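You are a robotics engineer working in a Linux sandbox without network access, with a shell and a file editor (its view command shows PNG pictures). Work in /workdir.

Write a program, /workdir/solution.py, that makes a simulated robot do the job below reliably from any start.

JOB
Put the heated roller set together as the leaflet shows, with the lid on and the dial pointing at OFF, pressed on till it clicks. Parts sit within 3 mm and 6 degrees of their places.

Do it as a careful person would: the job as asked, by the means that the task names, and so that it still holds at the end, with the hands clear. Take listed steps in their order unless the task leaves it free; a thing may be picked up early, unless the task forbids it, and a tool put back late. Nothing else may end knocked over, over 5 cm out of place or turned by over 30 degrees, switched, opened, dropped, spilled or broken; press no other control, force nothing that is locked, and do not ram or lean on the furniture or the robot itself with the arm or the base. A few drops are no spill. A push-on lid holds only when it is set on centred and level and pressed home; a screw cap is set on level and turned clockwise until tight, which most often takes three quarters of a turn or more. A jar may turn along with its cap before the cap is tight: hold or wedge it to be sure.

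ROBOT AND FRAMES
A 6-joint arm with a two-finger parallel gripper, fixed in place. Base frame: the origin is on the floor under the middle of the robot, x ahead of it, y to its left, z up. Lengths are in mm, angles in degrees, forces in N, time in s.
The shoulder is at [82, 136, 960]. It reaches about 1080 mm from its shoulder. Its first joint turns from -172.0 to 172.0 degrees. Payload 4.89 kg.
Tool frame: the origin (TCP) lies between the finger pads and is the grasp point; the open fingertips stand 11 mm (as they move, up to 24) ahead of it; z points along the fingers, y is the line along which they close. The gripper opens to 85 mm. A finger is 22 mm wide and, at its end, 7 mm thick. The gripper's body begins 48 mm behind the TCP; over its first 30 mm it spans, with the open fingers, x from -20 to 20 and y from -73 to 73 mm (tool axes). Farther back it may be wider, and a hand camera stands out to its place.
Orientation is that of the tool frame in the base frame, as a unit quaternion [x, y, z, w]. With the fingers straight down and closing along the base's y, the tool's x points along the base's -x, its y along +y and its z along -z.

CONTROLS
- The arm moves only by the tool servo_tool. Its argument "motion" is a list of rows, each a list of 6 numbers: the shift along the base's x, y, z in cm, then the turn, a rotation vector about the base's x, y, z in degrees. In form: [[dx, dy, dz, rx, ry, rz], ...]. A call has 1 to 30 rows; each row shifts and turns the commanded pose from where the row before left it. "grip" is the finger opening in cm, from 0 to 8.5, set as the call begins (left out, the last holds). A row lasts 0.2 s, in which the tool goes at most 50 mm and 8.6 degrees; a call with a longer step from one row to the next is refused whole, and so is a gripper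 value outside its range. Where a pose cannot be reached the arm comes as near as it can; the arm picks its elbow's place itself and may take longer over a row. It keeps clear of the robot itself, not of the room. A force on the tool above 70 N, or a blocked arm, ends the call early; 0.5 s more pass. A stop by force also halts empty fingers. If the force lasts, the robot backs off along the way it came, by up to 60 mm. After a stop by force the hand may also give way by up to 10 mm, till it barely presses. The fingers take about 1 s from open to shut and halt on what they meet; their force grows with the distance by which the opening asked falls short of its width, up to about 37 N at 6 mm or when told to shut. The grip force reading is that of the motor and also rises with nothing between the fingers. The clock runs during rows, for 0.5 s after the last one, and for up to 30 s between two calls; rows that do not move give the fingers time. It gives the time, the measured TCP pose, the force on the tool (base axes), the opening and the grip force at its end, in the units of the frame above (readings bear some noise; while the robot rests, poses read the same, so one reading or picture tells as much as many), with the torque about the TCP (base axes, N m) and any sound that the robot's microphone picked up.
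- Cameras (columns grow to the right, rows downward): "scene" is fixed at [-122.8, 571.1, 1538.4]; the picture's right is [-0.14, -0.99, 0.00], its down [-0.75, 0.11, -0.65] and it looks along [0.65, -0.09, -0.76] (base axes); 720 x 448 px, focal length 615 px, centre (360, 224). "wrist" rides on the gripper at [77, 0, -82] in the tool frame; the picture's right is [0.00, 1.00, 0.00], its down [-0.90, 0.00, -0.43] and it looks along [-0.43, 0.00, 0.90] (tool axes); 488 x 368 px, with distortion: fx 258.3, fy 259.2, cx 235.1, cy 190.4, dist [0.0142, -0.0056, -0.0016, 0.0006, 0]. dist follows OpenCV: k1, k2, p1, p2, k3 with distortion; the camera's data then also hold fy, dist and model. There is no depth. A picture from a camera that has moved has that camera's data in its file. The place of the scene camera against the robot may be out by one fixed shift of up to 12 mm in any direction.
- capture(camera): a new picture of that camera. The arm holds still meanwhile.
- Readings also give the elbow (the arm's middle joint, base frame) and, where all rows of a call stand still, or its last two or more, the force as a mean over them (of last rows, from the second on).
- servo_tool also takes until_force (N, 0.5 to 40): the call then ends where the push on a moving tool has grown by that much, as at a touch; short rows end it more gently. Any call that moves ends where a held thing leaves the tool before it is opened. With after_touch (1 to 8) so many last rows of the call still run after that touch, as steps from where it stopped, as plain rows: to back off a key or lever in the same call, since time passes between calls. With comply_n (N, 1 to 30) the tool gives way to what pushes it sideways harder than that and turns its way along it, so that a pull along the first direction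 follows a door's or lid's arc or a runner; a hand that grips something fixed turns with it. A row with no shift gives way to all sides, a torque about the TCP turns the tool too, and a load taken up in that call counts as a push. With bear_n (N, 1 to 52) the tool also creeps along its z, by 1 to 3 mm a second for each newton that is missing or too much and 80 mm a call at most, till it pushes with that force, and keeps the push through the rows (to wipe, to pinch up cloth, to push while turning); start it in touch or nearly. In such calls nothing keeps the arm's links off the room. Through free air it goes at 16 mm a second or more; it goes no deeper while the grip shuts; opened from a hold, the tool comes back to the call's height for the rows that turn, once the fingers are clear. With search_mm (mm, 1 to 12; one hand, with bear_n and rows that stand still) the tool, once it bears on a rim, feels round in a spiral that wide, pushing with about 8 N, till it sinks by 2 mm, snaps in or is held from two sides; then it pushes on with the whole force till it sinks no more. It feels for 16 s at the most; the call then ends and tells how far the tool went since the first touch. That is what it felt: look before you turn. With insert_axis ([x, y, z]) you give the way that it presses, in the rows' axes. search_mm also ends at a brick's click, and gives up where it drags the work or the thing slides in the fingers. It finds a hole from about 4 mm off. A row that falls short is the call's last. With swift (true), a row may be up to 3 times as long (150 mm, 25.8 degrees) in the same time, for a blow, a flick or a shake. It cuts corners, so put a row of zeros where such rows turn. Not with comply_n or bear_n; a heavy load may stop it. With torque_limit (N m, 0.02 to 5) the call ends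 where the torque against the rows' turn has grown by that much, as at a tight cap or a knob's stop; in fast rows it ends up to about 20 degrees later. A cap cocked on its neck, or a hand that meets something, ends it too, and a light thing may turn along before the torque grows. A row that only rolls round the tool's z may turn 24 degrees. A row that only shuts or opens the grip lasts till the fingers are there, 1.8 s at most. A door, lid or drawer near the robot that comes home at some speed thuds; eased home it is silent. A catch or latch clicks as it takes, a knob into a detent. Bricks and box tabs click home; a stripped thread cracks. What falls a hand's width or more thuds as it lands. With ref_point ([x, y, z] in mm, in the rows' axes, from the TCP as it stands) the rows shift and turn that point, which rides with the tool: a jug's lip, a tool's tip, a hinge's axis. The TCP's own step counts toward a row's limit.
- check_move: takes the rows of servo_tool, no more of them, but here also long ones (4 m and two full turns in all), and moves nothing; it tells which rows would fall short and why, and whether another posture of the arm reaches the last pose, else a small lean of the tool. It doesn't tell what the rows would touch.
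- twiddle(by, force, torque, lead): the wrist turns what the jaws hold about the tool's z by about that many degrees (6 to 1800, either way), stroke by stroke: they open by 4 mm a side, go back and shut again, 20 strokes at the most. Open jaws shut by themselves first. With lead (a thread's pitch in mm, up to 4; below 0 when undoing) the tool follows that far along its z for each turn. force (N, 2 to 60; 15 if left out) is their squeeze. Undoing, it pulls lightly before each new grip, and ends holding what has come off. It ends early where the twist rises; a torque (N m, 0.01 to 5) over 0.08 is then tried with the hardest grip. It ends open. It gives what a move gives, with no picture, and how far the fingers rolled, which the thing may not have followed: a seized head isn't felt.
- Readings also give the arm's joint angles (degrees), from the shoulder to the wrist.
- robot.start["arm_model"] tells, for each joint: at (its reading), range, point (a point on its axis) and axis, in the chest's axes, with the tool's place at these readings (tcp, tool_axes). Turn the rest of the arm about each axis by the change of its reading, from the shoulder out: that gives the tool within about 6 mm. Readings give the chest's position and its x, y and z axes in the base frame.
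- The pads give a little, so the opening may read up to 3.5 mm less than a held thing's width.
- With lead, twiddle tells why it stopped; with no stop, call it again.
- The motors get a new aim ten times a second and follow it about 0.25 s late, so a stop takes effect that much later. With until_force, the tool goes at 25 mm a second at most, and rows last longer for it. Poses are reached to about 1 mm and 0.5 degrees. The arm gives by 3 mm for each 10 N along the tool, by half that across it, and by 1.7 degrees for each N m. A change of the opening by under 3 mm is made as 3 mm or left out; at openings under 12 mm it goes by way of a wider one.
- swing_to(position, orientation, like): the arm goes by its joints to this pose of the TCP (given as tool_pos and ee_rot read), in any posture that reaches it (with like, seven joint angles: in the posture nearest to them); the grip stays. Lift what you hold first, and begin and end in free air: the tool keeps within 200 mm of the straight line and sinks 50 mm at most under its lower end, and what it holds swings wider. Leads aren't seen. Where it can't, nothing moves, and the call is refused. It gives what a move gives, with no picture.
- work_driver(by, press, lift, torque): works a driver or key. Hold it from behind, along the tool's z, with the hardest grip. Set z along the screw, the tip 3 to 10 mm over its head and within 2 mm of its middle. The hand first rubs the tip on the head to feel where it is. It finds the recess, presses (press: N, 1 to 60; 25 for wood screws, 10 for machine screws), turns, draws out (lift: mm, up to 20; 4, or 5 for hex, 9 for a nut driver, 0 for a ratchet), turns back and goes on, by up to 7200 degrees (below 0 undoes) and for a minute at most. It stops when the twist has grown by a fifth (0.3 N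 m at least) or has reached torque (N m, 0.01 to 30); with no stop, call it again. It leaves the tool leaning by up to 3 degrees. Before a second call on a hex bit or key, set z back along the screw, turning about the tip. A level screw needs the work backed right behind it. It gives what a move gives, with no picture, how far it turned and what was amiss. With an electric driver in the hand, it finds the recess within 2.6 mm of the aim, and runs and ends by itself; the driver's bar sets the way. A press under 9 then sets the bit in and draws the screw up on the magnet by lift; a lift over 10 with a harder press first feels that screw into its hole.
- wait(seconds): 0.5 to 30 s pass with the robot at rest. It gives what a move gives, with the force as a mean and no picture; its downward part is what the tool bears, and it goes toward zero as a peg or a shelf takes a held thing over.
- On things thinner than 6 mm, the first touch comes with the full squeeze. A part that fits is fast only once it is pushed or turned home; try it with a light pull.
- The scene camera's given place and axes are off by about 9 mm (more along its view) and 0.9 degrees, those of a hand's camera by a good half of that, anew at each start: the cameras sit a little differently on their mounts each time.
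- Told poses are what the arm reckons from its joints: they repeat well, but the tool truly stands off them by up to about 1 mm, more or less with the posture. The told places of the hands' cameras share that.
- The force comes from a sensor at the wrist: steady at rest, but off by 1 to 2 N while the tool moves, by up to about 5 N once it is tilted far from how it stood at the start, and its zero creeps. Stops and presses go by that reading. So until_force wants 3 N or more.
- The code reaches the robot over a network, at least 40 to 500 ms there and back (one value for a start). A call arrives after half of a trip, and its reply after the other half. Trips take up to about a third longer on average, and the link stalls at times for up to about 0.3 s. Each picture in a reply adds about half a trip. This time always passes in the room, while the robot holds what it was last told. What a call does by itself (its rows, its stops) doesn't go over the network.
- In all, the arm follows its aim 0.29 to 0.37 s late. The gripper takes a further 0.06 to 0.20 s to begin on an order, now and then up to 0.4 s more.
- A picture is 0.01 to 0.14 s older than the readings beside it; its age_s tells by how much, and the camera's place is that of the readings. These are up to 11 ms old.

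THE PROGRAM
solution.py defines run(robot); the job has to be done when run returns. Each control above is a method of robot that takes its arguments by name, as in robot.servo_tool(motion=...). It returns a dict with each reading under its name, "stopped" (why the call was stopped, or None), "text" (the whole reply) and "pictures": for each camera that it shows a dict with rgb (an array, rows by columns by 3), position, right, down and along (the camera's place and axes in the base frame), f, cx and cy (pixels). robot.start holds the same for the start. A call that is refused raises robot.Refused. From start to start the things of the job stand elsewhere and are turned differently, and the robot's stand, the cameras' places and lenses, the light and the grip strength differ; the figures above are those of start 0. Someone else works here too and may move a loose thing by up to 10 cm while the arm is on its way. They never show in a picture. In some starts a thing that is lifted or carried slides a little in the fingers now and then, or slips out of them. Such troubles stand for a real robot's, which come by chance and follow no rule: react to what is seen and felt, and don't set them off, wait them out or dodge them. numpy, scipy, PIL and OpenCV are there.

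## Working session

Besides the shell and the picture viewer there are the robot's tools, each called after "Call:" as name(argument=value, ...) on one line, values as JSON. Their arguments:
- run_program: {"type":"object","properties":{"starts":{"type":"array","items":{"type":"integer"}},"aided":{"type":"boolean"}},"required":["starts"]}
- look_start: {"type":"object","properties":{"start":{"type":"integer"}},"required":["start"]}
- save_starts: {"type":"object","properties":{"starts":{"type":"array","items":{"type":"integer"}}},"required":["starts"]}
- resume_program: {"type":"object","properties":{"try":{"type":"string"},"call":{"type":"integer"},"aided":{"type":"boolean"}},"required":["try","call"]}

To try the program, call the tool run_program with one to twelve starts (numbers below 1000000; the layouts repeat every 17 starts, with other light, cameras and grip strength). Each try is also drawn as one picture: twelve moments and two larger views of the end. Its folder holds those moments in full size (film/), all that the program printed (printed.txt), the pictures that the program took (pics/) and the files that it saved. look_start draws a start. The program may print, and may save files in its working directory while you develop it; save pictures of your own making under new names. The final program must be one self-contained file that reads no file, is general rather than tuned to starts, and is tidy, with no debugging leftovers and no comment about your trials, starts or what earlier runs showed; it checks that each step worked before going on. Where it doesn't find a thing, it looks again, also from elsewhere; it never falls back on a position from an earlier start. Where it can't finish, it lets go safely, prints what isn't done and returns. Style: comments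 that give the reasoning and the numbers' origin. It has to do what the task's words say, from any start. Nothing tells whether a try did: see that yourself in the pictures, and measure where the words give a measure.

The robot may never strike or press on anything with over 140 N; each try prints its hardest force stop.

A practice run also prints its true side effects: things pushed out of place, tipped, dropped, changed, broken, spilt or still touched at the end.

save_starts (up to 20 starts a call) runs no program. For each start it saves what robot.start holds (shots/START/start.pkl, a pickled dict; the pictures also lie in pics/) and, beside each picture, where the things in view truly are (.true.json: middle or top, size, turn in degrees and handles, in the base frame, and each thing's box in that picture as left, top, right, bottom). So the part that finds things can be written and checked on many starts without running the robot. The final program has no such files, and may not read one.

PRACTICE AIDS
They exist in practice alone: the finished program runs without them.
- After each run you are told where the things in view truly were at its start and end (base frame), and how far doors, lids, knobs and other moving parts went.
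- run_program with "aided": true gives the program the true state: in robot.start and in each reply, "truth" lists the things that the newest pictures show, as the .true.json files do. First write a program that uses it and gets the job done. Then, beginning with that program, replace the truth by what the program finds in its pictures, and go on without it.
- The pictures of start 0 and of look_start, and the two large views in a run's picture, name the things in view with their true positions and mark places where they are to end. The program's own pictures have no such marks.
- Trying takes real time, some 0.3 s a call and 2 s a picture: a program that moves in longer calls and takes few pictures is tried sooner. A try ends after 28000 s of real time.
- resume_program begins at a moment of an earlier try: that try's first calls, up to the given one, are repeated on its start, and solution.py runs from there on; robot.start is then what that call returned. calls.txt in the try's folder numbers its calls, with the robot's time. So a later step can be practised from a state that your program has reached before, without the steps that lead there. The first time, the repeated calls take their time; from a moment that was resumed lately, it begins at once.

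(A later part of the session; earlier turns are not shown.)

```bash
cd /workdir; ls -la src dev; wc -l src/*.py; cat src/a_head.py src/b_geom.py src/c_parts.py
```

```text
dev:
total 100
drwxr-xr-x 2 agent agent 4096 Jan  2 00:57 .
drwxr-xr-x 8 agent agent 4096 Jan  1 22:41 ..
-rw-r--r-- 1 agent agent  241 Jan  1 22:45 build.py
-rw-r--r-- 1 agent agent 1954 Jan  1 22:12 cal0.py
-rw-r--r-- 1 agent agent 3002 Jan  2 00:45 d0.py
-rwxr-xr-x 1 agent agent  355 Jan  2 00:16 ev.sh
-rw-r--r-- 1 agent agent  743 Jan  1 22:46 lg.py
-rw-r--r-- 1 agent agent 1594 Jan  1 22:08 lib0.py
-rw-r--r-- 1 agent agent 5067 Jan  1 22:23 mech0.py
-rw-r--r-- 1 agent agent  612 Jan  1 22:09 mont.py
-rw-r--r-- 1 agent agent  514 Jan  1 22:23 pk.py
-rw-r--r-- 1 agent agent  308 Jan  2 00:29 sub.py
-rw-r--r-- 1 agent agent  509 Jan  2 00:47 t_base.py
-rw-r--r-- 1 agent agent  221 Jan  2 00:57 t_fall.py
-rw-r--r-- 1 agent agent  780 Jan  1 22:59 t_find.py
-rw-r--r-- 1 agent agent 1441 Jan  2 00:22 t_hand.py
-rw-r--r-- 1 agent agent  492 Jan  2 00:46 t_leaf.py
-rw-r--r-- 1 agent agent 5407 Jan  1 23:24 t_log.py
-rw-r--r-- 1 agent agent 1232 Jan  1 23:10 t_plan.py
-rw-r--r-- 1 agent agent  491 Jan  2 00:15 t_step.py
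-rw-r--r-- 1 agent agent 1376 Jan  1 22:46 t_survey.py
-rw-r--r-- 1 agent agent 1354 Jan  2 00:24 t_yaw.py
-rw-r--r-- 1 agent agent 1558 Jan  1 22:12 v0.py

src:
total 112
drwxr-xr-x 2 agent agent  4096 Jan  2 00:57 .
drwxr-xr-x 8 agent agent  4096 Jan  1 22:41 ..
-rw-r--r-- 1 agent agent   728 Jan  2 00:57 a_head.py
-rw-r--r-- 1 agent agent  1637 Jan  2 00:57 b_geom.py
-rw-r--r-- 1 agent agent 13322 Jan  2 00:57 c_parts.py
-rw-r--r-- 1 agent agent  6467 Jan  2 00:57 d_view.py
-rw-r--r-- 1 agent agent  8678 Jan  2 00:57 e_arm.py
-rw-r--r-- 1 agent agent  6726 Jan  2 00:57 f_fit.py
-rw-r--r-- 1 agent agent  3475 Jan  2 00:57 g_calibrate.py
-rw-r--r-- 1 agent agent 11619 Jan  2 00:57 h_find.py
-rw-r--r-- 1 agent agent  5352 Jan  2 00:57 h_tumble.py
-rw-r--r-- 1 agent agent  5879 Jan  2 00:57 i_plan.py
-rw-r--r-- 1 agent agent 20112 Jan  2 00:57 j_job.py
   18 src/a_head.py
   69 src/b_geom.py
  254 src/c_parts.py
  144 src/d_view.py
  192 src/e_arm.py
  131 src/f_fit.py
   57 src/g_calibrate.py
  216 src/h_find.py
  101 src/h_tumble.py
  109 src/i_plan.py
  400 src/j_job.py
 1691 total
"""Puts the heated roller set together: guard, back rollers, their clamps, front
rollers, their clamps, dial (at OFF, pressed till it snaps), lid.

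The scene camera only says roughly where the set lies.  All measuring is done with
the wrist camera, by fitting the parts' known outlines to its pictures; the camera's
mount is calibrated on the base's printed marks first.  Every part is measured before
it is taken, again in the fingers before it is fitted, and once more in its seat.

Lengths are in mm, angles in degrees, forces in N.  Poses are 4 x 4 matrices.
"""
import itertools

import cv2
import numpy as np
from scipy import ndimage
from scipy.optimize import least_squares
from scipy.spatial.transform import Rotation


# ---------------------------------------------------------------- geometry

UP = np.array([0.0, 0.0, 1.0])
inv = np.linalg.inv
norm = np.linalg.norm


def shift(x, y=0.0, z=0.0):
    T = np.eye(4)
    T[:3, 3] = (x, y, z) if np.isscalar(x) else x
    return T


def turn(rotvec):
    """A rotation by a vector in degrees; a plain number turns about z."""
    T = np.eye(4)
    vector = rotvec * UP if np.ndim(rotvec) == 0 else rotvec
    T[:3, :3] = cv2.Rodrigues(np.radians(np.asarray(vector, float)))[0]
    return T


def rotvec(T):
    return Rotation.from_matrix(T[..., :3, :3]).as_rotvec(degrees=True)


def motion(six):
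    return shift(six[:3]) @ turn(six[3:6])


def apply(T, points):
    return np.asarray(points, float) @ T[:3, :3].T + T[:3, 3]


def wrap(angle):
    return (angle + 180.0) % 360.0 - 180.0


def heading(vector):
    return float(np.degrees(np.arctan2(vector[1], vector[0])))


def direction(angle):
    a = np.radians(angle)
    return np.stack([np.cos(a), np.sin(a), np.zeros_like(a)], -1)


def unit(v):
    return v / (norm(v, axis=-1, keepdims=True) + 1e-9)


def tilt(T):
    """Angle between a part's axis and the vertical."""
    return float(np.degrees(np.arccos(np.clip(T[2, 2], -1, 1))))


def hand(yaw, lean=0.0):
    """Fingers down with the camera on the side of `yaw`.  A lean tips the fingers about
    their closing line towards that side, so the camera comes over them."""
    return turn(yaw) @ turn([0, -lean, 0]) @ np.diag([1.0, -1.0, -1.0, 1.0])


class Failed(Exception):
    """A step that cannot be finished."""


class Slipped(Exception):
    """The part has left the fingers."""

# ---------------------------------------------------------------- the parts
# Sizes are those of the set itself, measured in close pictures and between the fingers.
# A part's frame stands in the middle of its foot, turned as the base is when it is fitted:
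# x to the right, y to the back.

def arc(radius, z, x=0.0, y=0.0, gap=0.0):
    """Points anticlockwise round a circle that is open by twice `gap` towards -y."""
    return np.array([x, y, z]) + radius * direction(np.linspace(gap - 90, 270 - gap, 41))


def block(x, y, half_x, half_y, low, high, rounding=0.0):
    """A solid as middle, half sizes of its core, radius about z, and rounding of all edges."""
    core = np.array([half_x, half_y, (high - low) / 2]) - rounding
    return (x, y, (low + high) / 2, *core, 0.0, rounding)


def drum(radius, low, high, x=0.0, y=0.0, rounding=0.0):
    return (x, y, (low + high) / 2, 0, 0, (high - low) / 2 - rounding, radius - rounding, rounding)


def corners(x, y, half_x, half_y, low, high, rounding=0.0):
    """Points on a box that is rounded on all its edges."""
    signs = np.array(list(itertools.product((-1, 1), repeat=3)))
    ball = unit(np.array(list(itertools.product((0, 0.5, 1), repeat=3))[1:]))
    half = np.array([half_x, half_y, (high - low) / 2]) - rounding
    points = signs[:, None] * (half + rounding * ball) + (x, y, (low + high) / 2)
    return np.unique(points.reshape(-1, 3), axis=0)


class Outline:
    """A line to be found in pictures, with the look `shade` on its left (None: any look).
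    With `hull`, the points span a convex body and the line is its silhouette; it does not show
    where the rest of its part lies less than `joined` mm behind it."""

    def __init__(self, points, shade, hull=False, joined=0.0, weight=1.0, step=2.0):
        self.points, self.shade = np.array(points, float), shade
        self.hull, self.joined, self.weight, self.step = hull, joined, weight, step

    def trace(self, eye):
        """Evenly spaced points and tangents, as seen from `eye`."""
        points = self.points
        if self.hull:
            sight = unit(points.mean(0) - eye)
            right = unit(np.cross(sight, np.eye(3)[abs(sight).argmin()]))
            seen = (points - eye) @ np.column_stack([right, np.cross(right, sight), sight])
            flat = (1000 * seen[:, :2] / seen[:, 2:]).astype(np.float32)
            order = cv2.convexHull(flat, returnPoints=False).ravel()
            points = points[[*order, order[0]]]
        steps = np.diff(points, axis=0)
        ends = np.cumsum(norm(steps, axis=1))
        count = max(round(ends[-1] / self.step), 1)
        along = (np.arange(count) + 0.5) * ends[-1] / count
        i = np.searchsorted(ends, along)
        tangents = unit(steps[i])
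        return points[i + 1] - tangents * (ends[i] - along)[:, None], tangents


class Kind:
    """Shape, look and ways to hold a part.

    holds   (spins, width, point), best first: the directions in which the camera may lie, the
            width between the pads, and where their middle goes
    core    (frame, radius, length) of the cylinder that bears the colour
    period  the turn after which the part looks the same
    entry   how high over its seat it first meets the other parts
    least   how much of its outline a picture must show for it to count as found
    """

    def __init__(self, name, solids, outlines=(), holds=(), colour=None, core=None, bore=0.0,
                 period=360.0, entry=0.0, least=0.6):
        self.name, self.outlines, self.holds = name, list(outlines), holds
        self.colour, self.core, self.bore = colour, core, bore
        self.period, self.entry, self.least = period, entry, least
        self.solids = np.array(solids, float)
        half = self.solids[:, 3:6] + self.solids[:, 7:] + self.solids[:, 6:7] * (1, 1, 0)
        low, high = (self.solids[:, :3] - half).min(0), (self.solids[:, :3] + half).max(0)
        self.middle, self.half = (low + high) / 2, (high - low) / 2
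        self.radius, self.height, self.round = self.half[0], high[2], bool(self.solids[0, 6])
        self.box = self.middle + self.half * list(itertools.product(np.linspace(-1, 1, 5), repeat=3))

    def distance(self, points):
        """Distance of points from the surface; negative inside."""
        d = abs(points[..., None, :] - self.solids[:, :3]) - self.solids[:, 3:6]
        side = (np.hypot(*np.maximum(d[..., :2], 0).T).T + np.minimum(d[..., :2].max(-1), 0)
                - self.solids[:, 6])
        outside = np.hypot(np.maximum(side, 0), np.maximum(d[..., 2], 0))
        result = (outside + np.minimum(np.maximum(side, d[..., 2]), 0) - self.solids[:, 7]).min(-1)
        if self.bore:
            x, y = abs(points[..., 0]), points[..., 1]
            middle = (self.radius + self.bore) / 2
            end = middle * direction(GAP - 90)
            off = np.where(y * end[0] < x * end[1], np.hypot(x - end[0], y - end[1]), abs(np.hypot(x, y) - middle))
            result = np.maximum(result, off - (self.radius - middle))
        return result


GAP = 45.0  # half the opening of a clamp, to the centres of its rounded ends
ANY_SPIN = np.arange(0.0, 360.0, 10.0)


def roller(size, colour, radius, disc):
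    body = np.vstack([arc(radius, 4), arc(radius, 53.7), arc(radius - 1.5, 56)])
    flange = np.vstack([arc(radius + 3, 0), arc(radius + 3, 3), arc(radius + 2.3, 4)])
    return Kind(size + " roller", [drum(radius, 0, 56, rounding=2), drum(radius + 3, 0, 4)],
                [Outline(arc(disc, 56), "light", weight=2, step=1.5),
                 Outline(body, colour, hull=True, joined=200),
                 Outline(flange, colour, hull=True, joined=200)],
                [(ANY_SPIN, 2 * radius, (0, 0, 45))], colour, (shift(0, 0, 28), radius, 52),
                period=10, entry=42, least=0.7)


def clamp(size, colour, radius):
    bore, drop = radius - 2.6, 36 * UP
    outer, inner = arc(radius, 36, gap=GAP), arc(bore, 36, gap=GAP)
    outlines = [Outline(line, None) for line in (outer, inner, outer - drop, inner - drop)]
    low, high = (arc(radius + 0.15, z, gap=47.3) for z in (14.1, 21.7))   # the coloured band
    outlines += [Outline([*outer, *(outer - drop)], None, hull=True),
                 Outline(low, colour), Outline([low[-1], high[-1]], colour, step=1.2),
                 Outline(high[::-1], colour), Outline([high[0], low[0]], colour, step=1.2)]
    for x, y, _ in (outer + inner)[[0, -1]] / 2:   # the wall's ends are half round
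        outlines.append(Outline([*arc(1.3, 0, x, y), *arc(1.3, 36, x, y)], None, hull=True, joined=6, step=1.5))
    # The pads bear best on the wall, 15 degrees or more from its ends, and the turn is best seen
    # with the gap towards the camera.  At need one pad bears on an end, within the friction's cone.
    holds = [(side + np.arange(-28, 29, 7), 2 * radius, (0, 0, 28)) for side in (270, 90)]
    holds.append((np.add.outer([20, 125, 200, 305], np.arange(0, 36, 7)).ravel(), 2 * radius - 0.8, (0, 0, 28)))
    return Kind(size + " clamp", [drum(radius, 0, 36)], outlines, holds, colour, (shift(0, 0, 18), radius, 3),
                bore, entry=52, least=0.55)


ROLLERS = [roller("large", "pink", 17.0, 7.0), roller("medium", "blue", 14.0, 5.7),
           roller("small", "yellow", 11.5, 4.8)]
CLAMPS = [clamp("large", "pink", 19.9), clamp("medium", "blue", 16.9), clamp("small", "yellow", 14.45)]
OTHER_END = shift(0, 0, 36) @ turn([0, 180, 0])   # a clamp is the same either way up

DECK = 38.0  # height of the base's top
# Posts, in the order in which they get their rollers: x, y, radius, size of roller.
POSTS = [(0, 46.3, 7.0, 1), (-54, 46.3, 9.5, 0), (54, 46.3, 9.5, 0),
         (-44, -6.7, 5.0, 2), (44, -6.7, 5.0, 2)]
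SHAFT = (21.5, -60.5)
MIDDLE = 19.8  # y of the guard's and the lid's middle
LAMP = np.array([-69.8, -60.5, DECK])

BASE = Kind(
    "base",
    [block(0, 0, 95, 85, 3, DECK, 6), drum(3, 0, DECK + 9, *SHAFT)]
    + [drum(r, 0, DECK + 48, x, y) for x, y, r, _ in POSTS],
    [Outline(arc(4.9, DECK, *LAMP[:2]), "dark", weight=2, step=1.5),
     Outline([(-6.6, -60.5, DECK), (-0.9, -63.9, DECK), (-0.9, -57.1, DECK), (-6.6, -60.5, DECK)],
             "dark", weight=2, step=1.5),
     Outline(arc(3.6, DECK, -25.3, -60.5), "dark", weight=2, step=1.5),   # the O of OFF
     Outline(arc(3.6, DECK, 54.7, -60.5), "dark", weight=2, step=1.5),    # the O of HOT
     Outline(corners(0, 0, 95, 85, 3, DECK, 6), None, hull=True, weight=0.5, step=8)])

GUARD = Kind(
    "guard", [block(0, 0, 83, 53, 0, 6), block(0, -30, 3, 14, 0, 28, 2)],
    [Outline(corners(0, 0, 83, 53, 0, 6), "slate", hull=True, step=5)]
    + [Outline(arc(r + 0.5, 6, x, y - MIDDLE), None, step=3) for x, y, r, _ in POSTS],
    [((90, 270), 6, (0, -27, 20.5)), ((0, 180), 28, (0, -30, 20.5))], entry=48)

DIAL = Kind(
    "dial", [drum(13, 0, 17, rounding=1.5)],
    [Outline([(-11.5, 0, 17), (4.7, -3.2, 17), (4.7, 3.2, 17), (-11.5, 0, 17)], "light", step=1.2),
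     Outline([*arc(12.95, 0), *arc(12.95, 15.3), *arc(11.5, 17)], "purple", hull=True)],
    [(ANY_SPIN, 26, (0, 0, 15))], "purple", (shift(0, 0, 8.5), 13, 14), entry=7, least=0.65)

# The lid is clear, so its inner edges show too.
LID = Kind(
    "lid", [block(0, 0, 87.5, 57.5, 0, 70.5, 4), block(0, 0, 30, 7, 70, 90, 4.5)],
    [Outline(corners(0, 0, 30, 7, 70, 90, 4.5), "purple", hull=True, step=1.5),
     Outline(corners(0, 0, 87.5, 57.5, -4, 70.5, 4).clip((-99, -99, 0)), None, hull=True, step=6)]
    + [Outline(np.array([(1, 1, 1), (-1, 1, 1), (-1, -1, 1), (1, -1, 1), (1, 1, 1)]) * (84.4, 54.4, z),
               None, step=6) for z in (1, 64.5)],
    [((0, 180), 14, (0, 0, 87)), ((90, 270), 60, (0, 0, 87))],
    "purple", (shift(0, 0, 80) @ turn([0, 90, 0]), 8, 54), period=180, entry=62, least=0.5)

# The leaflet is an A3 board that leans back at 60 degrees; its frame lies in it, on its lower edge.
LEAFLET = Kind("leaflet", [block(0, 152, 212, 156, -8, 0)],
               [Outline([(-210, 7, 0), (210, 7, 0), (210, 304, 0), (-210, 304, 0), (-210, 7, 0)], None, step=6)])
LEAFLET_LEAN = turn([60, 0, 0])

# The leaflet's steps: each part with its seat in the base's frame.  Rollers stand on the 6 mm
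# guard, clamps on the rollers' 4 mm flanges; the dial stays 2 mm high till it is pressed.
STEPS = [(GUARD, shift(0, MIDDLE, DECK))]
STEPS += [(kinds[size], shift(x, y, DECK + z)) for row in (POSTS[:3], POSTS[3:])
          for kinds, z in ((ROLLERS, 6), (CLAMPS, 10)) for x, y, _, size in row]
STEPS += [(DIAL, shift(*SHAFT, DECK + 2)), (LID, shift(0, MIDDLE, DECK))]


class Thing:
    """A part, or anything else in the way, with its pose."""

    def __init__(self, kind, pose):
        self.kind, self.pose = kind, pose

    @property
    def place(self):
        return self.pose[:3, 3]

    @property
    def middle(self):
        return apply(self.pose, self.kind.middle)

    @property
    def upright(self):
        return tilt(self.pose) < 4

    def distance(self, points):
        return self.kind.distance(apply(inv(self.pose), points))

    def surface(self):
        return apply(self.pose, np.vstack([outline.points for outline in self.kind.outlines]))


# ---------------------------------------------------------------- the hand

def fingertip(width):
    """How far the fingertips stand ahead of the TCP: they swing on 57 mm links, from
    11 mm when open to 24 mm when shut."""
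    return 24.0 - 57.0 + np.sqrt(57.0 ** 2 - (width / 2 - 6.0) ** 2)


def hand_balls(width):
    """The hand as balls (x, y, z, radius) in the tool frame.  Sizes are the given ones;
    those of the links and the camera are read off pictures and rounded up."""
    tip, half = fingertip(width), width / 2
    balls = []
    for side in (-1, 1):
        balls += [(x, side * (half + 3.5), tip - 3.5 - z, 3.5)
                  for x in (-7.5, 0, 7.5) for z in (0, 7.5, 15, 22.5, 30)]
        balls += [(x, side * (half + 3.5), tip - 1, 1) for x in (-10, 10)]
        balls += [(x, side * (half + 8), tip - z, 5) for x in (-3, 3) for z in (11, 19, 27)]
        balls += [(x, side * (half + 10), tip - 42, 9) for x in (-8, 8)]
        balls += [(x, side * (0.7 * half + 25), tip - 55, 11) for x in (-8, 8)]
    balls += [(0, y, -66, 22) for y in (-52, -26, 0, 26, 52)]
    balls += [(0, 0, z, 44) for z in (-110, -150, -195)]
    balls += [(45, 0, -110, 20), (83, 0, -95, 28)]
    return np.array(balls, float)


def fingers(width):
    """What of the hand can hide things from its camera, in the tool frame."""
    tip, half = fingertip(width), width / 2
    return Kind("fingers", [solid for side in (-1, 1) for solid in (
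        block(0, side * (half + 4), 11, 3.7, tip - 39, tip + 0.5),
        block(0, side * (half + 8), 7, 7.5, tip - 40, tip - 6),
        block(0, side * (half + 41), 16, 40, -75, tip - 35))] + [block(0, 0, 22, 50, -90, -48)])


# Edges of the fully open pads that the hand's camera sees, in the tool frame.
PAD_EDGES = np.array([[(-10.45, 42.5, -24), (-10.45, 42.5, -1)], [(-5, 42.6, 11), (6, 42.6, 11)],
                      [(8.45, 43.5, 11), (8.45, 48.5, 11)], [(11, 49.3, -24), (11, 49.3, -1)],
                      [(11, 44.05, -24), (11, 44.05, -1)], [(11, 44.5, -26.2), (11, 48, -26.2)]])
PADS = Kind("pads", [drum(1, 0, 1)],
            [Outline(edge * (1, side, 1), None, step=1) for edge in PAD_EDGES for side in (-1, 1)])
```

```bash
cd /workdir; cat src/d_view.py src/e_arm.py src/f_fit.py
```

```text
# ---------------------------------------------------------------- pictures

# Hue range and least saturation of the parts' colours; daylight shifts hues by 15 degrees.
COLOURS = {"pink": (300, 348, 0.36), "blue": (198, 225, 0.52),
           "yellow": (42, 75, 0.48), "purple": (240, 285, 0.36)}


class View:
    """One picture with its camera.  For the hand's camera, `tool` and `width` say where the
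    fingers were."""

    def __init__(self, picture, tool=None, width=None):
        self.picture = picture
        self.rgb = picture["rgb"].astype(np.float32)
        self.hsv = cv2.cvtColor(self.rgb / 255, cv2.COLOR_RGB2HSV)
        self.told = shift(picture["position"])
        axes = np.column_stack([picture[k] for k in ("right", "down", "along")])
        self.told[:3, :3] = Rotation.from_matrix(axes).as_matrix()
        self.camera = self.told
        self.focal = np.array([picture["f"], picture.get("fy", picture["f"])])
        self.centre = np.array([picture["cx"], picture["cy"]])
        self.lens = np.array(picture.get("dist", np.zeros(5)), float)
        self.tool, self.width = tool, width
        self.hand = [Thing(fingers(width), tool)] if width is not None else []
        self.cache = {}

    def correct(self, mount, fix):
        """Applies a calibration: the camera's told pose on the tool, and its true pose in the
        frame of the told one.  The camera's pose is told more finely than the tool's."""
        self.camera, self.tool = self.told @ fix, self.told @ inv(mount)
        for thing in self.hand:
            thing.pose = self.tool
        return self

    @property
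    def eye(self):
        return self.camera[:3, 3]

    def bend(self, x, y):
        k1, k2, p1, p2, k3 = self.lens
        r2 = np.minimum(x * x + y * y, 2.5)
        gain = 1 + r2 * (k1 + r2 * (k2 + r2 * k3))
        return np.stack([x * gain + 2 * p1 * x * y + p2 * (r2 + 2 * x * x),
                         y * gain + p1 * (r2 + 2 * y * y) + 2 * p2 * x * y], -1)

    def project(self, points, camera=None):
        camera = self.camera if camera is None else camera
        q = (np.asarray(points, float) - camera[:3, 3]) @ camera[:3, :3]
        depth = np.maximum(q[..., 2], 1.0)
        return self.bend(q[..., 0] / depth, q[..., 1] / depth) * self.focal + self.centre

    def ray(self, pixels):
        xy = seen = (np.asarray(pixels, float) - self.centre) / self.focal
        for _ in range(3):
            xy = xy + seen - self.bend(xy[..., 0], xy[..., 1])
        return unit(np.concatenate([xy, np.ones_like(xy[..., :1])], -1) @ self.camera[:3, :3].T)

    def on_level(self, pixels, z):
        ray = self.ray(pixels)
        return self.eye + ray * (z - self.eye[2]) / np.minimum(ray[..., 2:], -0.02)

    def scale(self, point):
        """Pixels per mm at a point."""
        return self.focal[0] / max((point - self.eye) @ self.camera[:3, 2], 1.0)

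    def inside(self, pixels, margin=2):
        size = np.array(self.rgb.shape[1::-1])
        return ((pixels >= margin) & (pixels <= size - 1 - margin)).all(-1)

    def sample(self, image, pixels):
        maps = pixels.reshape(-1, pixels.shape[-2], 2).astype(np.float32)
        values = cv2.remap(image, maps, None, cv2.INTER_LINEAR, borderMode=cv2.BORDER_REPLICATE)
        return values.reshape(pixels.shape[:-1] + image.shape[2:])

    def clear(self):
        """Where the hand is not in the way."""
        mask = np.ones(self.rgb.shape[:2], np.uint8)
        for thing in self.hand:
            for x, y, z, a, b, c, *_ in thing.kind.solids:
                pixels = self.project(apply(thing.pose, corners(x, y, a + 1, b + 1, z - c, z + c + 1)))
                cv2.fillConvexPoly(mask, cv2.convexHull(pixels.clip(-3000, 3000).astype(np.int32)), 0)
        return mask > 0

    def colour(self, name):
        return has_colour(self.hsv, name)

    def shade(self, name):
        """A picture that is high where a surface has the named look."""
        red, green, blue = np.moveaxis(self.rgb, -1, 0)
        peak = self.rgb.max(-1) + 15
        if name in ("light", "dark", "slate"):
            light = np.log(self.rgb.min(-1) + 15)
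            return {"light": light, "dark": -light, "slate": (blue - red) / peak - light / 2}[name]
        return 2 * {"pink": red - green, "blue": blue - red, "purple": blue - green,
                    "yellow": np.minimum(red, green) - blue}[name] / peak

    def slopes(self, name):
        """Gradients of a shade; for None, of the three colours relative to the brightness."""
        if name not in self.cache:
            image = cv2.GaussianBlur(self.shade(name) if name else self.rgb, (0, 0), 0.6)
            level = 1 if name else cv2.blur(self.rgb.mean(-1), (7, 7))[..., None] + 20
            self.cache[name] = [cv2.Sobel(image, -1, *order, scale=1 / 8) / level
                                for order in ((1, 0), (0, 1))]
        return self.cache[name]

    def across(self, name, pixels, normals):
        dx, dy = (self.sample(slope, pixels) for slope in self.slopes(name))
        if name:
            return -(dx * normals[..., 0] + dy * normals[..., 1])
        return norm(dx * normals[..., :1] + dy * normals[..., 1:], axis=-1)


def has_colour(hsv, name):
    low, high, saturation = COLOURS[name]
    return (hsv[..., 0] > low) & (hsv[..., 0] < high) & (hsv[..., 1] > saturation) & (hsv[..., 2] > 0.1)


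def blobs(mask, least=4):
    """Connected patches of a mask, each as its pixels (column, row)."""
    labels, _ = ndimage.label(mask)
    for number, box in enumerate(ndimage.find_objects(labels), 1):
        rows, columns = np.nonzero(labels[box] == number)
        if len(rows) >= least:
            yield np.column_stack([columns + box[1].start, rows + box[0].start])


def rough_centre(view, table):
    """Middle of the densest group of roller-sized coloured spots within the arm's reach."""
    spots = []
    for name in COLOURS:
        for pixels in blobs(view.colour(name)):
            point = view.on_level(pixels.mean(0), table + 30)
            area = len(pixels) / view.scale(point) ** 2
            # A dial shows about 550 square mm, a large roller about 2300.
            if 350 < area < 3200 and 300 < norm(point[:2]) < 1250:
                spots.append(point)
    if len(spots) < 3:
        return None
    spots = np.array(spots)
    near = norm(spots - spots[:, None], axis=-1) < 420
    group = spots[near[near.sum(1).argmax()]]
    return (group.min(0) + group.max(0)) / 2


# ---------------------------------------------------------------- arm

STILL = [[0.0] * 6] * 2


class Arm:
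    """Moves the tool, and keeps count of the commanded pose that the rows start from."""

    ROLL_LIMIT = 170.0   # the last joint ends at 175
    ELBOW_SPARE = 7.0    # this much short of full stretch leaves the elbow bent by 15 degrees

    def __init__(self, robot):
        self.robot = robot
        model = robot.start["arm_model"]
        point = np.array(model["point"]) + robot.start["chest position"]
        across = np.array(model["axis"][1])
        flat = lambda v: norm(v - across * (v @ across))
        self.root = point[0]
        self.offset = (point[6] - point[0]) @ across
        self.stretch = flat(point[3] - point[1]) + flat(point[4] - point[3])
        self.wrist = abs((point[6] - point[5]) @ model["axis"][5])
        self.hand = (np.array(model["tcp"]) - model["point"][5]) @ model["axis"][6]
        self.reading = robot.start
        self.load = None   # width of the part in the fingers
        self.goal = self.pose
        self.heard = []

    @property
    def pose(self):
        T = shift(self.reading["tool_pos"])
        T[:3, :3] = Rotation.from_quat(self.reading["ee_rot"]).as_matrix()
        return T

    @property
    def width(self):
        return self.reading["gripper_width"]

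    @property
    def force(self):
        return np.array(self.reading["ft_force"], float)

    def posture(self, T):
        """For tool poses: stretch to spare, last joint's angle, and balls round the wrist."""
        z = T[..., :3, 2]
        centre = T[..., :3, 3] - self.hand * z
        d = centre - self.root
        r = np.maximum(np.hypot(d[..., 0], d[..., 1]), self.offset + 1)
        first = np.degrees(np.arctan2(d[..., 1], d[..., 0]) - np.arcsin(self.offset / r))
        out, across = direction(first), direction(first + 90)
        back = unit(np.cross(across, z))
        joint = centre + self.wrist * back
        spare = self.stretch - np.hypot(((joint - self.root) * out).sum(-1),
                                        joint[..., 2] - self.root[2])
        y = T[..., :3, 1]
        zero = np.cross(z, back)
        roll = np.degrees(np.arctan2((np.cross(zero, y) * z).sum(-1), (zero * y).sum(-1)))
        forearm = joint - self.offset * across
        return spare, roll, np.stack([centre, joint, forearm, forearm - 120 * out], -2)

    def reaches(self, T):
        spare, roll, _ = self.posture(T)
        return (spare > self.ELBOW_SPARE) & (abs(roll) < self.ROLL_LIMIT)

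    def inward(self, point):
        """Heading from a point to the arm's first axis."""
        return heading(self.root - point[:3])

    def within_reach(self, T):
        """The pose, drawn towards the robot as far as the arm's length asks."""
        for _ in range(100):
            if self.posture(T)[0] > self.ELBOW_SPARE:
                break
            T = shift(4 * direction(self.inward(T[:3, 3]))) @ T
        return T

    def call(self, rows, **options):
        self.reading = self.robot.servo_tool(motion=rows, **options)
        self.heard += [line for line in self.reading["text"].splitlines()
                       if line.startswith("heard")]
        stopped = self.reading["stopped"]
        if stopped:
            # Lets the arm come to rest, and emptied fingers close.
            self.call(STILL)
        if self.load and self.width < self.load - 4:
            self.load, self.goal = None, self.pose
            raise Slipped
        return stopped

    def follow(self, path, speed=200.0, until_force=None):
        """Goes through finely spaced poses; False if something stopped it on the way.
        A last row of zeros lets the arm, which is 0.35 s late, come to rest."""
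        path = np.array([self.goal, *path])
        steps = np.maximum(norm(np.diff(path[:, :3, 3], axis=0), axis=1) / (0.2 * speed),
                           norm(rotvec(path[1:] @ inv(path[:-1])), axis=1) / 7.5)
        clock = np.concatenate([[0], np.cumsum(steps + 1e-9)])
        # Two rows each to gather and to lose speed keep a held part from being jerked.
        ramp = 0 if until_force else 2
        count = int(np.ceil(clock[-1])) + ramp
        pace = np.minimum(np.arange(1, count + 1), np.arange(count, 0, -1)).clip(0, ramp + 1)
        poses = [self.goal]
        for s in np.interp(np.cumsum(pace) / pace.sum() * clock[-1], clock, range(len(path))):
            i = min(int(s), len(path) - 2)
            poses.append(between(path[i], path[i + 1], s - i))
        poses.append(poses[-1])
        options = {"until_force": until_force} if until_force else {}
        for i in range(0, len(poses) - 1, 30):
            part = poses[i:i + 31]
            rows = [[*((b[:3, 3] - a[:3, 3]) / 10).tolist(), *rotvec(b @ inv(a)).tolist()]
                    for a, b in zip(part, part[1:])]
            stopped = self.call(rows, **options)
            if stopped:
                self.resume(part, stopped)
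                return False
        self.goal = poses[-1]
        return True

    def resume(self, poses, reason):
        """Works out where the commanded pose lies after a stop."""
        self.goal = self.pose
        if "row's line" in reason:
            a, b = poses[0], poses[-1]
            way = b[:3, 3] - a[:3, 3]
            self.goal = between(a, b, (self.goal[:3, 3] - a[:3, 3]) @ way / (way @ way + 1e-9))

    def settle(self):
        """In free air: lets the count of the commanded pose creep towards the reading.  The
        joints move in steps worth about 1 mm, so one reading is trusted by a fifth only."""
        off = norm(self.pose[:3, 3] - self.goal[:3, 3])
        self.goal = between(self.goal, self.pose, 0.2 if off < 2.5 else 1.0)

    def line(self, goal, speed=200.0, until_force=None):
        return self.follow([goal], speed, until_force)

    def rise(self, height, speed=100.0, until_force=None):
        return self.line(shift(0, 0, height) @ self.goal, speed, until_force)

    def travel(self, goal, height, room):
        """Up to `height`, across, and down to the goal.  `room(poses)` gives the free space
        round the hand; where that or the reach runs out, the way bends towards the robot."""
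        a, b = (shift(0, 0, max(0.0, height - T[2, 3])) @ T for T in (self.goal, goal))
        path = self.swing(a, b)
        need = min(12.0, room(np.array([a, b])).min() - 1)
        pulls = np.array([direction(self.inward(T[:3, 3])) for T in path])
        bend = np.zeros(len(path))
        for _ in range(40):
            bent = path.copy()
            bent[:, :3, 3] += bend[:, None] * pulls
            bad = (self.posture(bent)[0] < self.ELBOW_SPARE - 1) | (room(bent) < need)
            if not bad.any():
                break
            bend[bad] += 8
            index = np.arange(len(bend))
            bend = (bend - 6.0 * abs(index - index[:, None])).max(1)
        else:
            raise Failed("no clear way for the hand")
        for leg in (bent[:1], bent[1:], [goal]):
            far = max(norm(T[:3, 3] - self.goal[:3, 3]) + norm(rotvec(T @ inv(self.goal)))
                      for T in leg)
            if far > 0.3 and not self.follow(leg):
                raise Failed("the arm was stopped on its way: " + self.reading["stopped"])
        self.settle()

    def swing(self, a, b):
        """Poses from a to b, turned about the vertical the way that the last joint allows."""
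        q = Rotation.from_matrix((b @ inv(a))[:3, :3]).as_quat()
        twist = wrap(2 * np.degrees(np.arctan2(q[2], q[3])))
        for angle in (twist, twist - np.copysign(360, twist)):
            count = 2 + int(max(norm(b[:3, 3] - a[:3, 3]) / 15, abs(angle) / 4, 4))
            unturned = turn(-angle) @ b
            path = np.array([turn(s * angle) @ between(a, unturned, s)
                             for s in np.linspace(0, 1, count)])
            path[:, :3, 3] = np.linspace(a[:3, 3], b[:3, 3], count)
            roll = self.posture(path)[1]
            if abs(np.diff(roll)).max() < 90 and abs(roll[1:-1]).max() < self.ROLL_LIMIT + 4:
                return path
        middle = (a[:3, 3] + b[:3, 3]) / 2
        via = shift(middle) @ hand(self.inward(middle))
        if np.allclose(via[:3, :3], a[:3, :3], atol=0.1) or np.allclose(via[:3, :3], b[:3, :3], atol=0.1):
            raise Failed("the wrist cannot turn that way")
        return np.concatenate([self.swing(a, via), self.swing(via, b)[1:]])

    def grip(self, width):
        self.load = None
        self.call(STILL, grip=width / 10)


def between(a, b, share):
    T = turn(share * rotvec(b @ inv(a))) @ a
    T[:3, 3] = a[:3, 3] + share * (b[:3, 3] - a[:3, 3])
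    return T

# ---------------------------------------------------------------- fitting outlines to pictures

def hidden(points, rays, thing, length):
    """Whether rays from the points pass through a thing within the given length."""
    middle, size = apply(thing.pose, thing.kind.middle), norm(thing.kind.half)
    nearest = ((middle - points) * rays).sum(1)
    check = norm(points + nearest[:, None] * rays - middle, axis=1) < size
    result = np.zeros(len(points), bool)
    if check.any():
        # March by the distance to the surface, but at least half a clamp's wall.
        run = np.maximum(nearest[check] - size, 0.6)
        start, way = apply(inv(thing.pose), points[check]), rays[check] @ thing.pose[:3, :3]
        hit = np.zeros(len(run), bool)
        for _ in range(28):
            gap = thing.kind.distance(start + run[:, None] * way)
            hit |= (gap < -0.3) & (run < length)
            run += np.maximum(gap, 1.2)
            if (hit | (run > nearest[check] + size)).all():
                break
        result[check] = hit
    return result


def edginess(contrast):
    """From 0 for none to 1 for a clear edge.  Wood grain stays under 2 % per pixel."""
    return contrast ** 2 / (contrast ** 2 + 0.05 ** 2)


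class Edges:
    """The points on the outlines of some things that one picture should show."""

    def __init__(self, view, things, others=(), only=slice(None)):
        self.view = view
        rows = []
        for thing in things:
            eye = apply(inv(thing.pose), view.eye)
            for outline in thing.kind.outlines[only]:
                local, tangents = outline.trace(eye)
                points = apply(thing.pose, local)
                # A hull also spans a clamp's gap, where there is nothing to see.
                keep = thing.kind.distance(local) < (0.7 if outline.hull and thing.kind.bore else np.inf)
                if outline.joined:
                    keep &= ~hidden(points, unit(points - view.eye), thing, outline.joined)
                rows += [(p, t, outline) for p, t in zip(points[keep], tangents[keep] @ thing.pose[:3, :3].T)]
        points, tangents = (np.array([row[i] for row in rows]).reshape(-1, 3) for i in (0, 1))
        pixels = view.project(points)
        along = view.project(points + 0.2 * tangents) - pixels
        keep = view.inside(pixels, 3) & (norm(along, axis=1) > 0.05 * view.scale(things[0].place))
        for thing in (t for t in (*things, *others, *view.hand) if t.kind is not LID):
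            keep[keep] = ~hidden(points[keep], unit(view.eye - points[keep]), thing,
                                 norm(view.eye - things[0].place))
        self.share = keep.sum() / max(len(keep), 1)
        self.points = points[keep]
        self.normals = unit(along[keep])[:, ::-1] * (-1, 1)
        self.outlines = [row[2] for row, kept in zip(rows, keep) if kept]
        self.shades = np.array([outline.shade or "" for outline in self.outlines])
        self.weights = np.array([outline.weight for outline in self.outlines])

    def evidence(self, pixels):
        """For trial positions (..., point, 2): contrast across the line, and how much it
        looks like the wanted edge (0 to 1)."""
        contrast = self.view.across(None, pixels, self.normals)
        match = edginess(contrast)
        for shade in set(self.shades) - {""}:
            pick = self.shades == shade
            slope = self.view.across(shade, pixels[..., pick, :], self.normals[pick])
            match[..., pick] *= np.clip(slope / 0.04, 0, 1)
        return contrast, match

    def seek(self, points, span):
        """Distance in pixels along each normal to the nearest good edge, and its merit."""
        offsets = np.arange(-span - 1, span + 1.1, 0.5)
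        contrast, match = self.evidence(self.view.project(points) + offsets[:, None, None] * self.normals)
        middle = contrast[2:-2]
        peak = (middle >= contrast[1:-3]) & (middle >= contrast[3:-1])
        merit = match[2:-2] * peak
        i = (merit / (1 + (offsets[2:-2, None] / span) ** 2 * 2)).argmax(0)
        n = np.arange(len(points))
        before, top, after = contrast[i, n], contrast[i + 2, n], contrast[i + 4, n]
        fine = (after - before) / (2 * np.maximum(2 * top - before - after, 1e-4))
        return offsets[i + 2] + fine.clip(-0.6, 0.6), merit[i, n]


def sweep(edges, moves):
    """Score (0 to 1) of each of many trial motions."""
    total, count = np.zeros(len(moves)), 1e-9
    for e in edges:
        if len(e.points):
            trial = np.einsum("mij,nj->mni", moves[:, :3, :3], e.points) + moves[:, None, :3, 3]
            total += e.evidence(e.view.project(trial))[1] @ e.weights
            count += e.weights.sum()
    return total / count


def grid(frame, *ranges):
    """Motions in a frame, for all combinations of the values given for its six freedoms."""
    six = np.array(list(itertools.product(*map(np.atleast_1d, ranges))), float)
    moves = np.tile(np.eye(4), (len(six), 1, 1))
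    moves[:, :3, :3] = Rotation.from_rotvec(six[:, 3:], degrees=True).as_matrix()
    moves[:, :3, 3] = six[:, :3]
    return frame @ moves @ inv(frame)


def span(half, step):
    return np.arange(-np.ceil(half / step), np.ceil(half / step) + 1) * step


def settle(edges, frame, leeway, spans=(2.5, 1.5, 1.5)):
    """The motion that lays the outlines on the pictures' edges, by robust least squares.
    `leeway` is the expected size of its six parts in `frame`.  Also gives the share of the
    outlines that was found within a pixel."""
    edges = [e for e in edges if len(e.points)]
    six, leeway = np.zeros(6), np.array(leeway, float) + 1e-6
    if not edges:
        return np.eye(4), 0.0
    moved = lambda x, e: apply(frame @ motion(x) @ inv(frame), e.points)
    weights = np.concatenate([e.weights for e in edges])
    slopes = np.concatenate([np.column_stack([
        ((e.view.project(moved(0.1 * step, e)) - e.view.project(e.points)) * e.normals).sum(1) / 0.1
        for step in np.eye(6)]) for e in edges])
    for reach in spans:
        offsets, merits = np.concatenate([e.seek(moved(six, e), reach) for e in edges], axis=1)
        offsets, errors = offsets + slopes @ six, offsets
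        for _ in range(6):
            # An edge is good to about 0.4 pixels; neighbours err alike, so four count as one.
            trust = weights * merits / (1 + (errors / (0.4 * reach)) ** 2) / (4 * 0.4 ** 2)
            normal = (slopes.T * trust) @ slopes + np.diag(leeway ** -2)
            six = np.linalg.solve(normal, slopes.T @ (trust * offsets))
            errors = offsets - slopes @ six
    found = np.average((abs(errors) < 1) * np.minimum(2 * merits, 1), weights=weights)
    return frame @ motion(six) @ inv(frame), found
```

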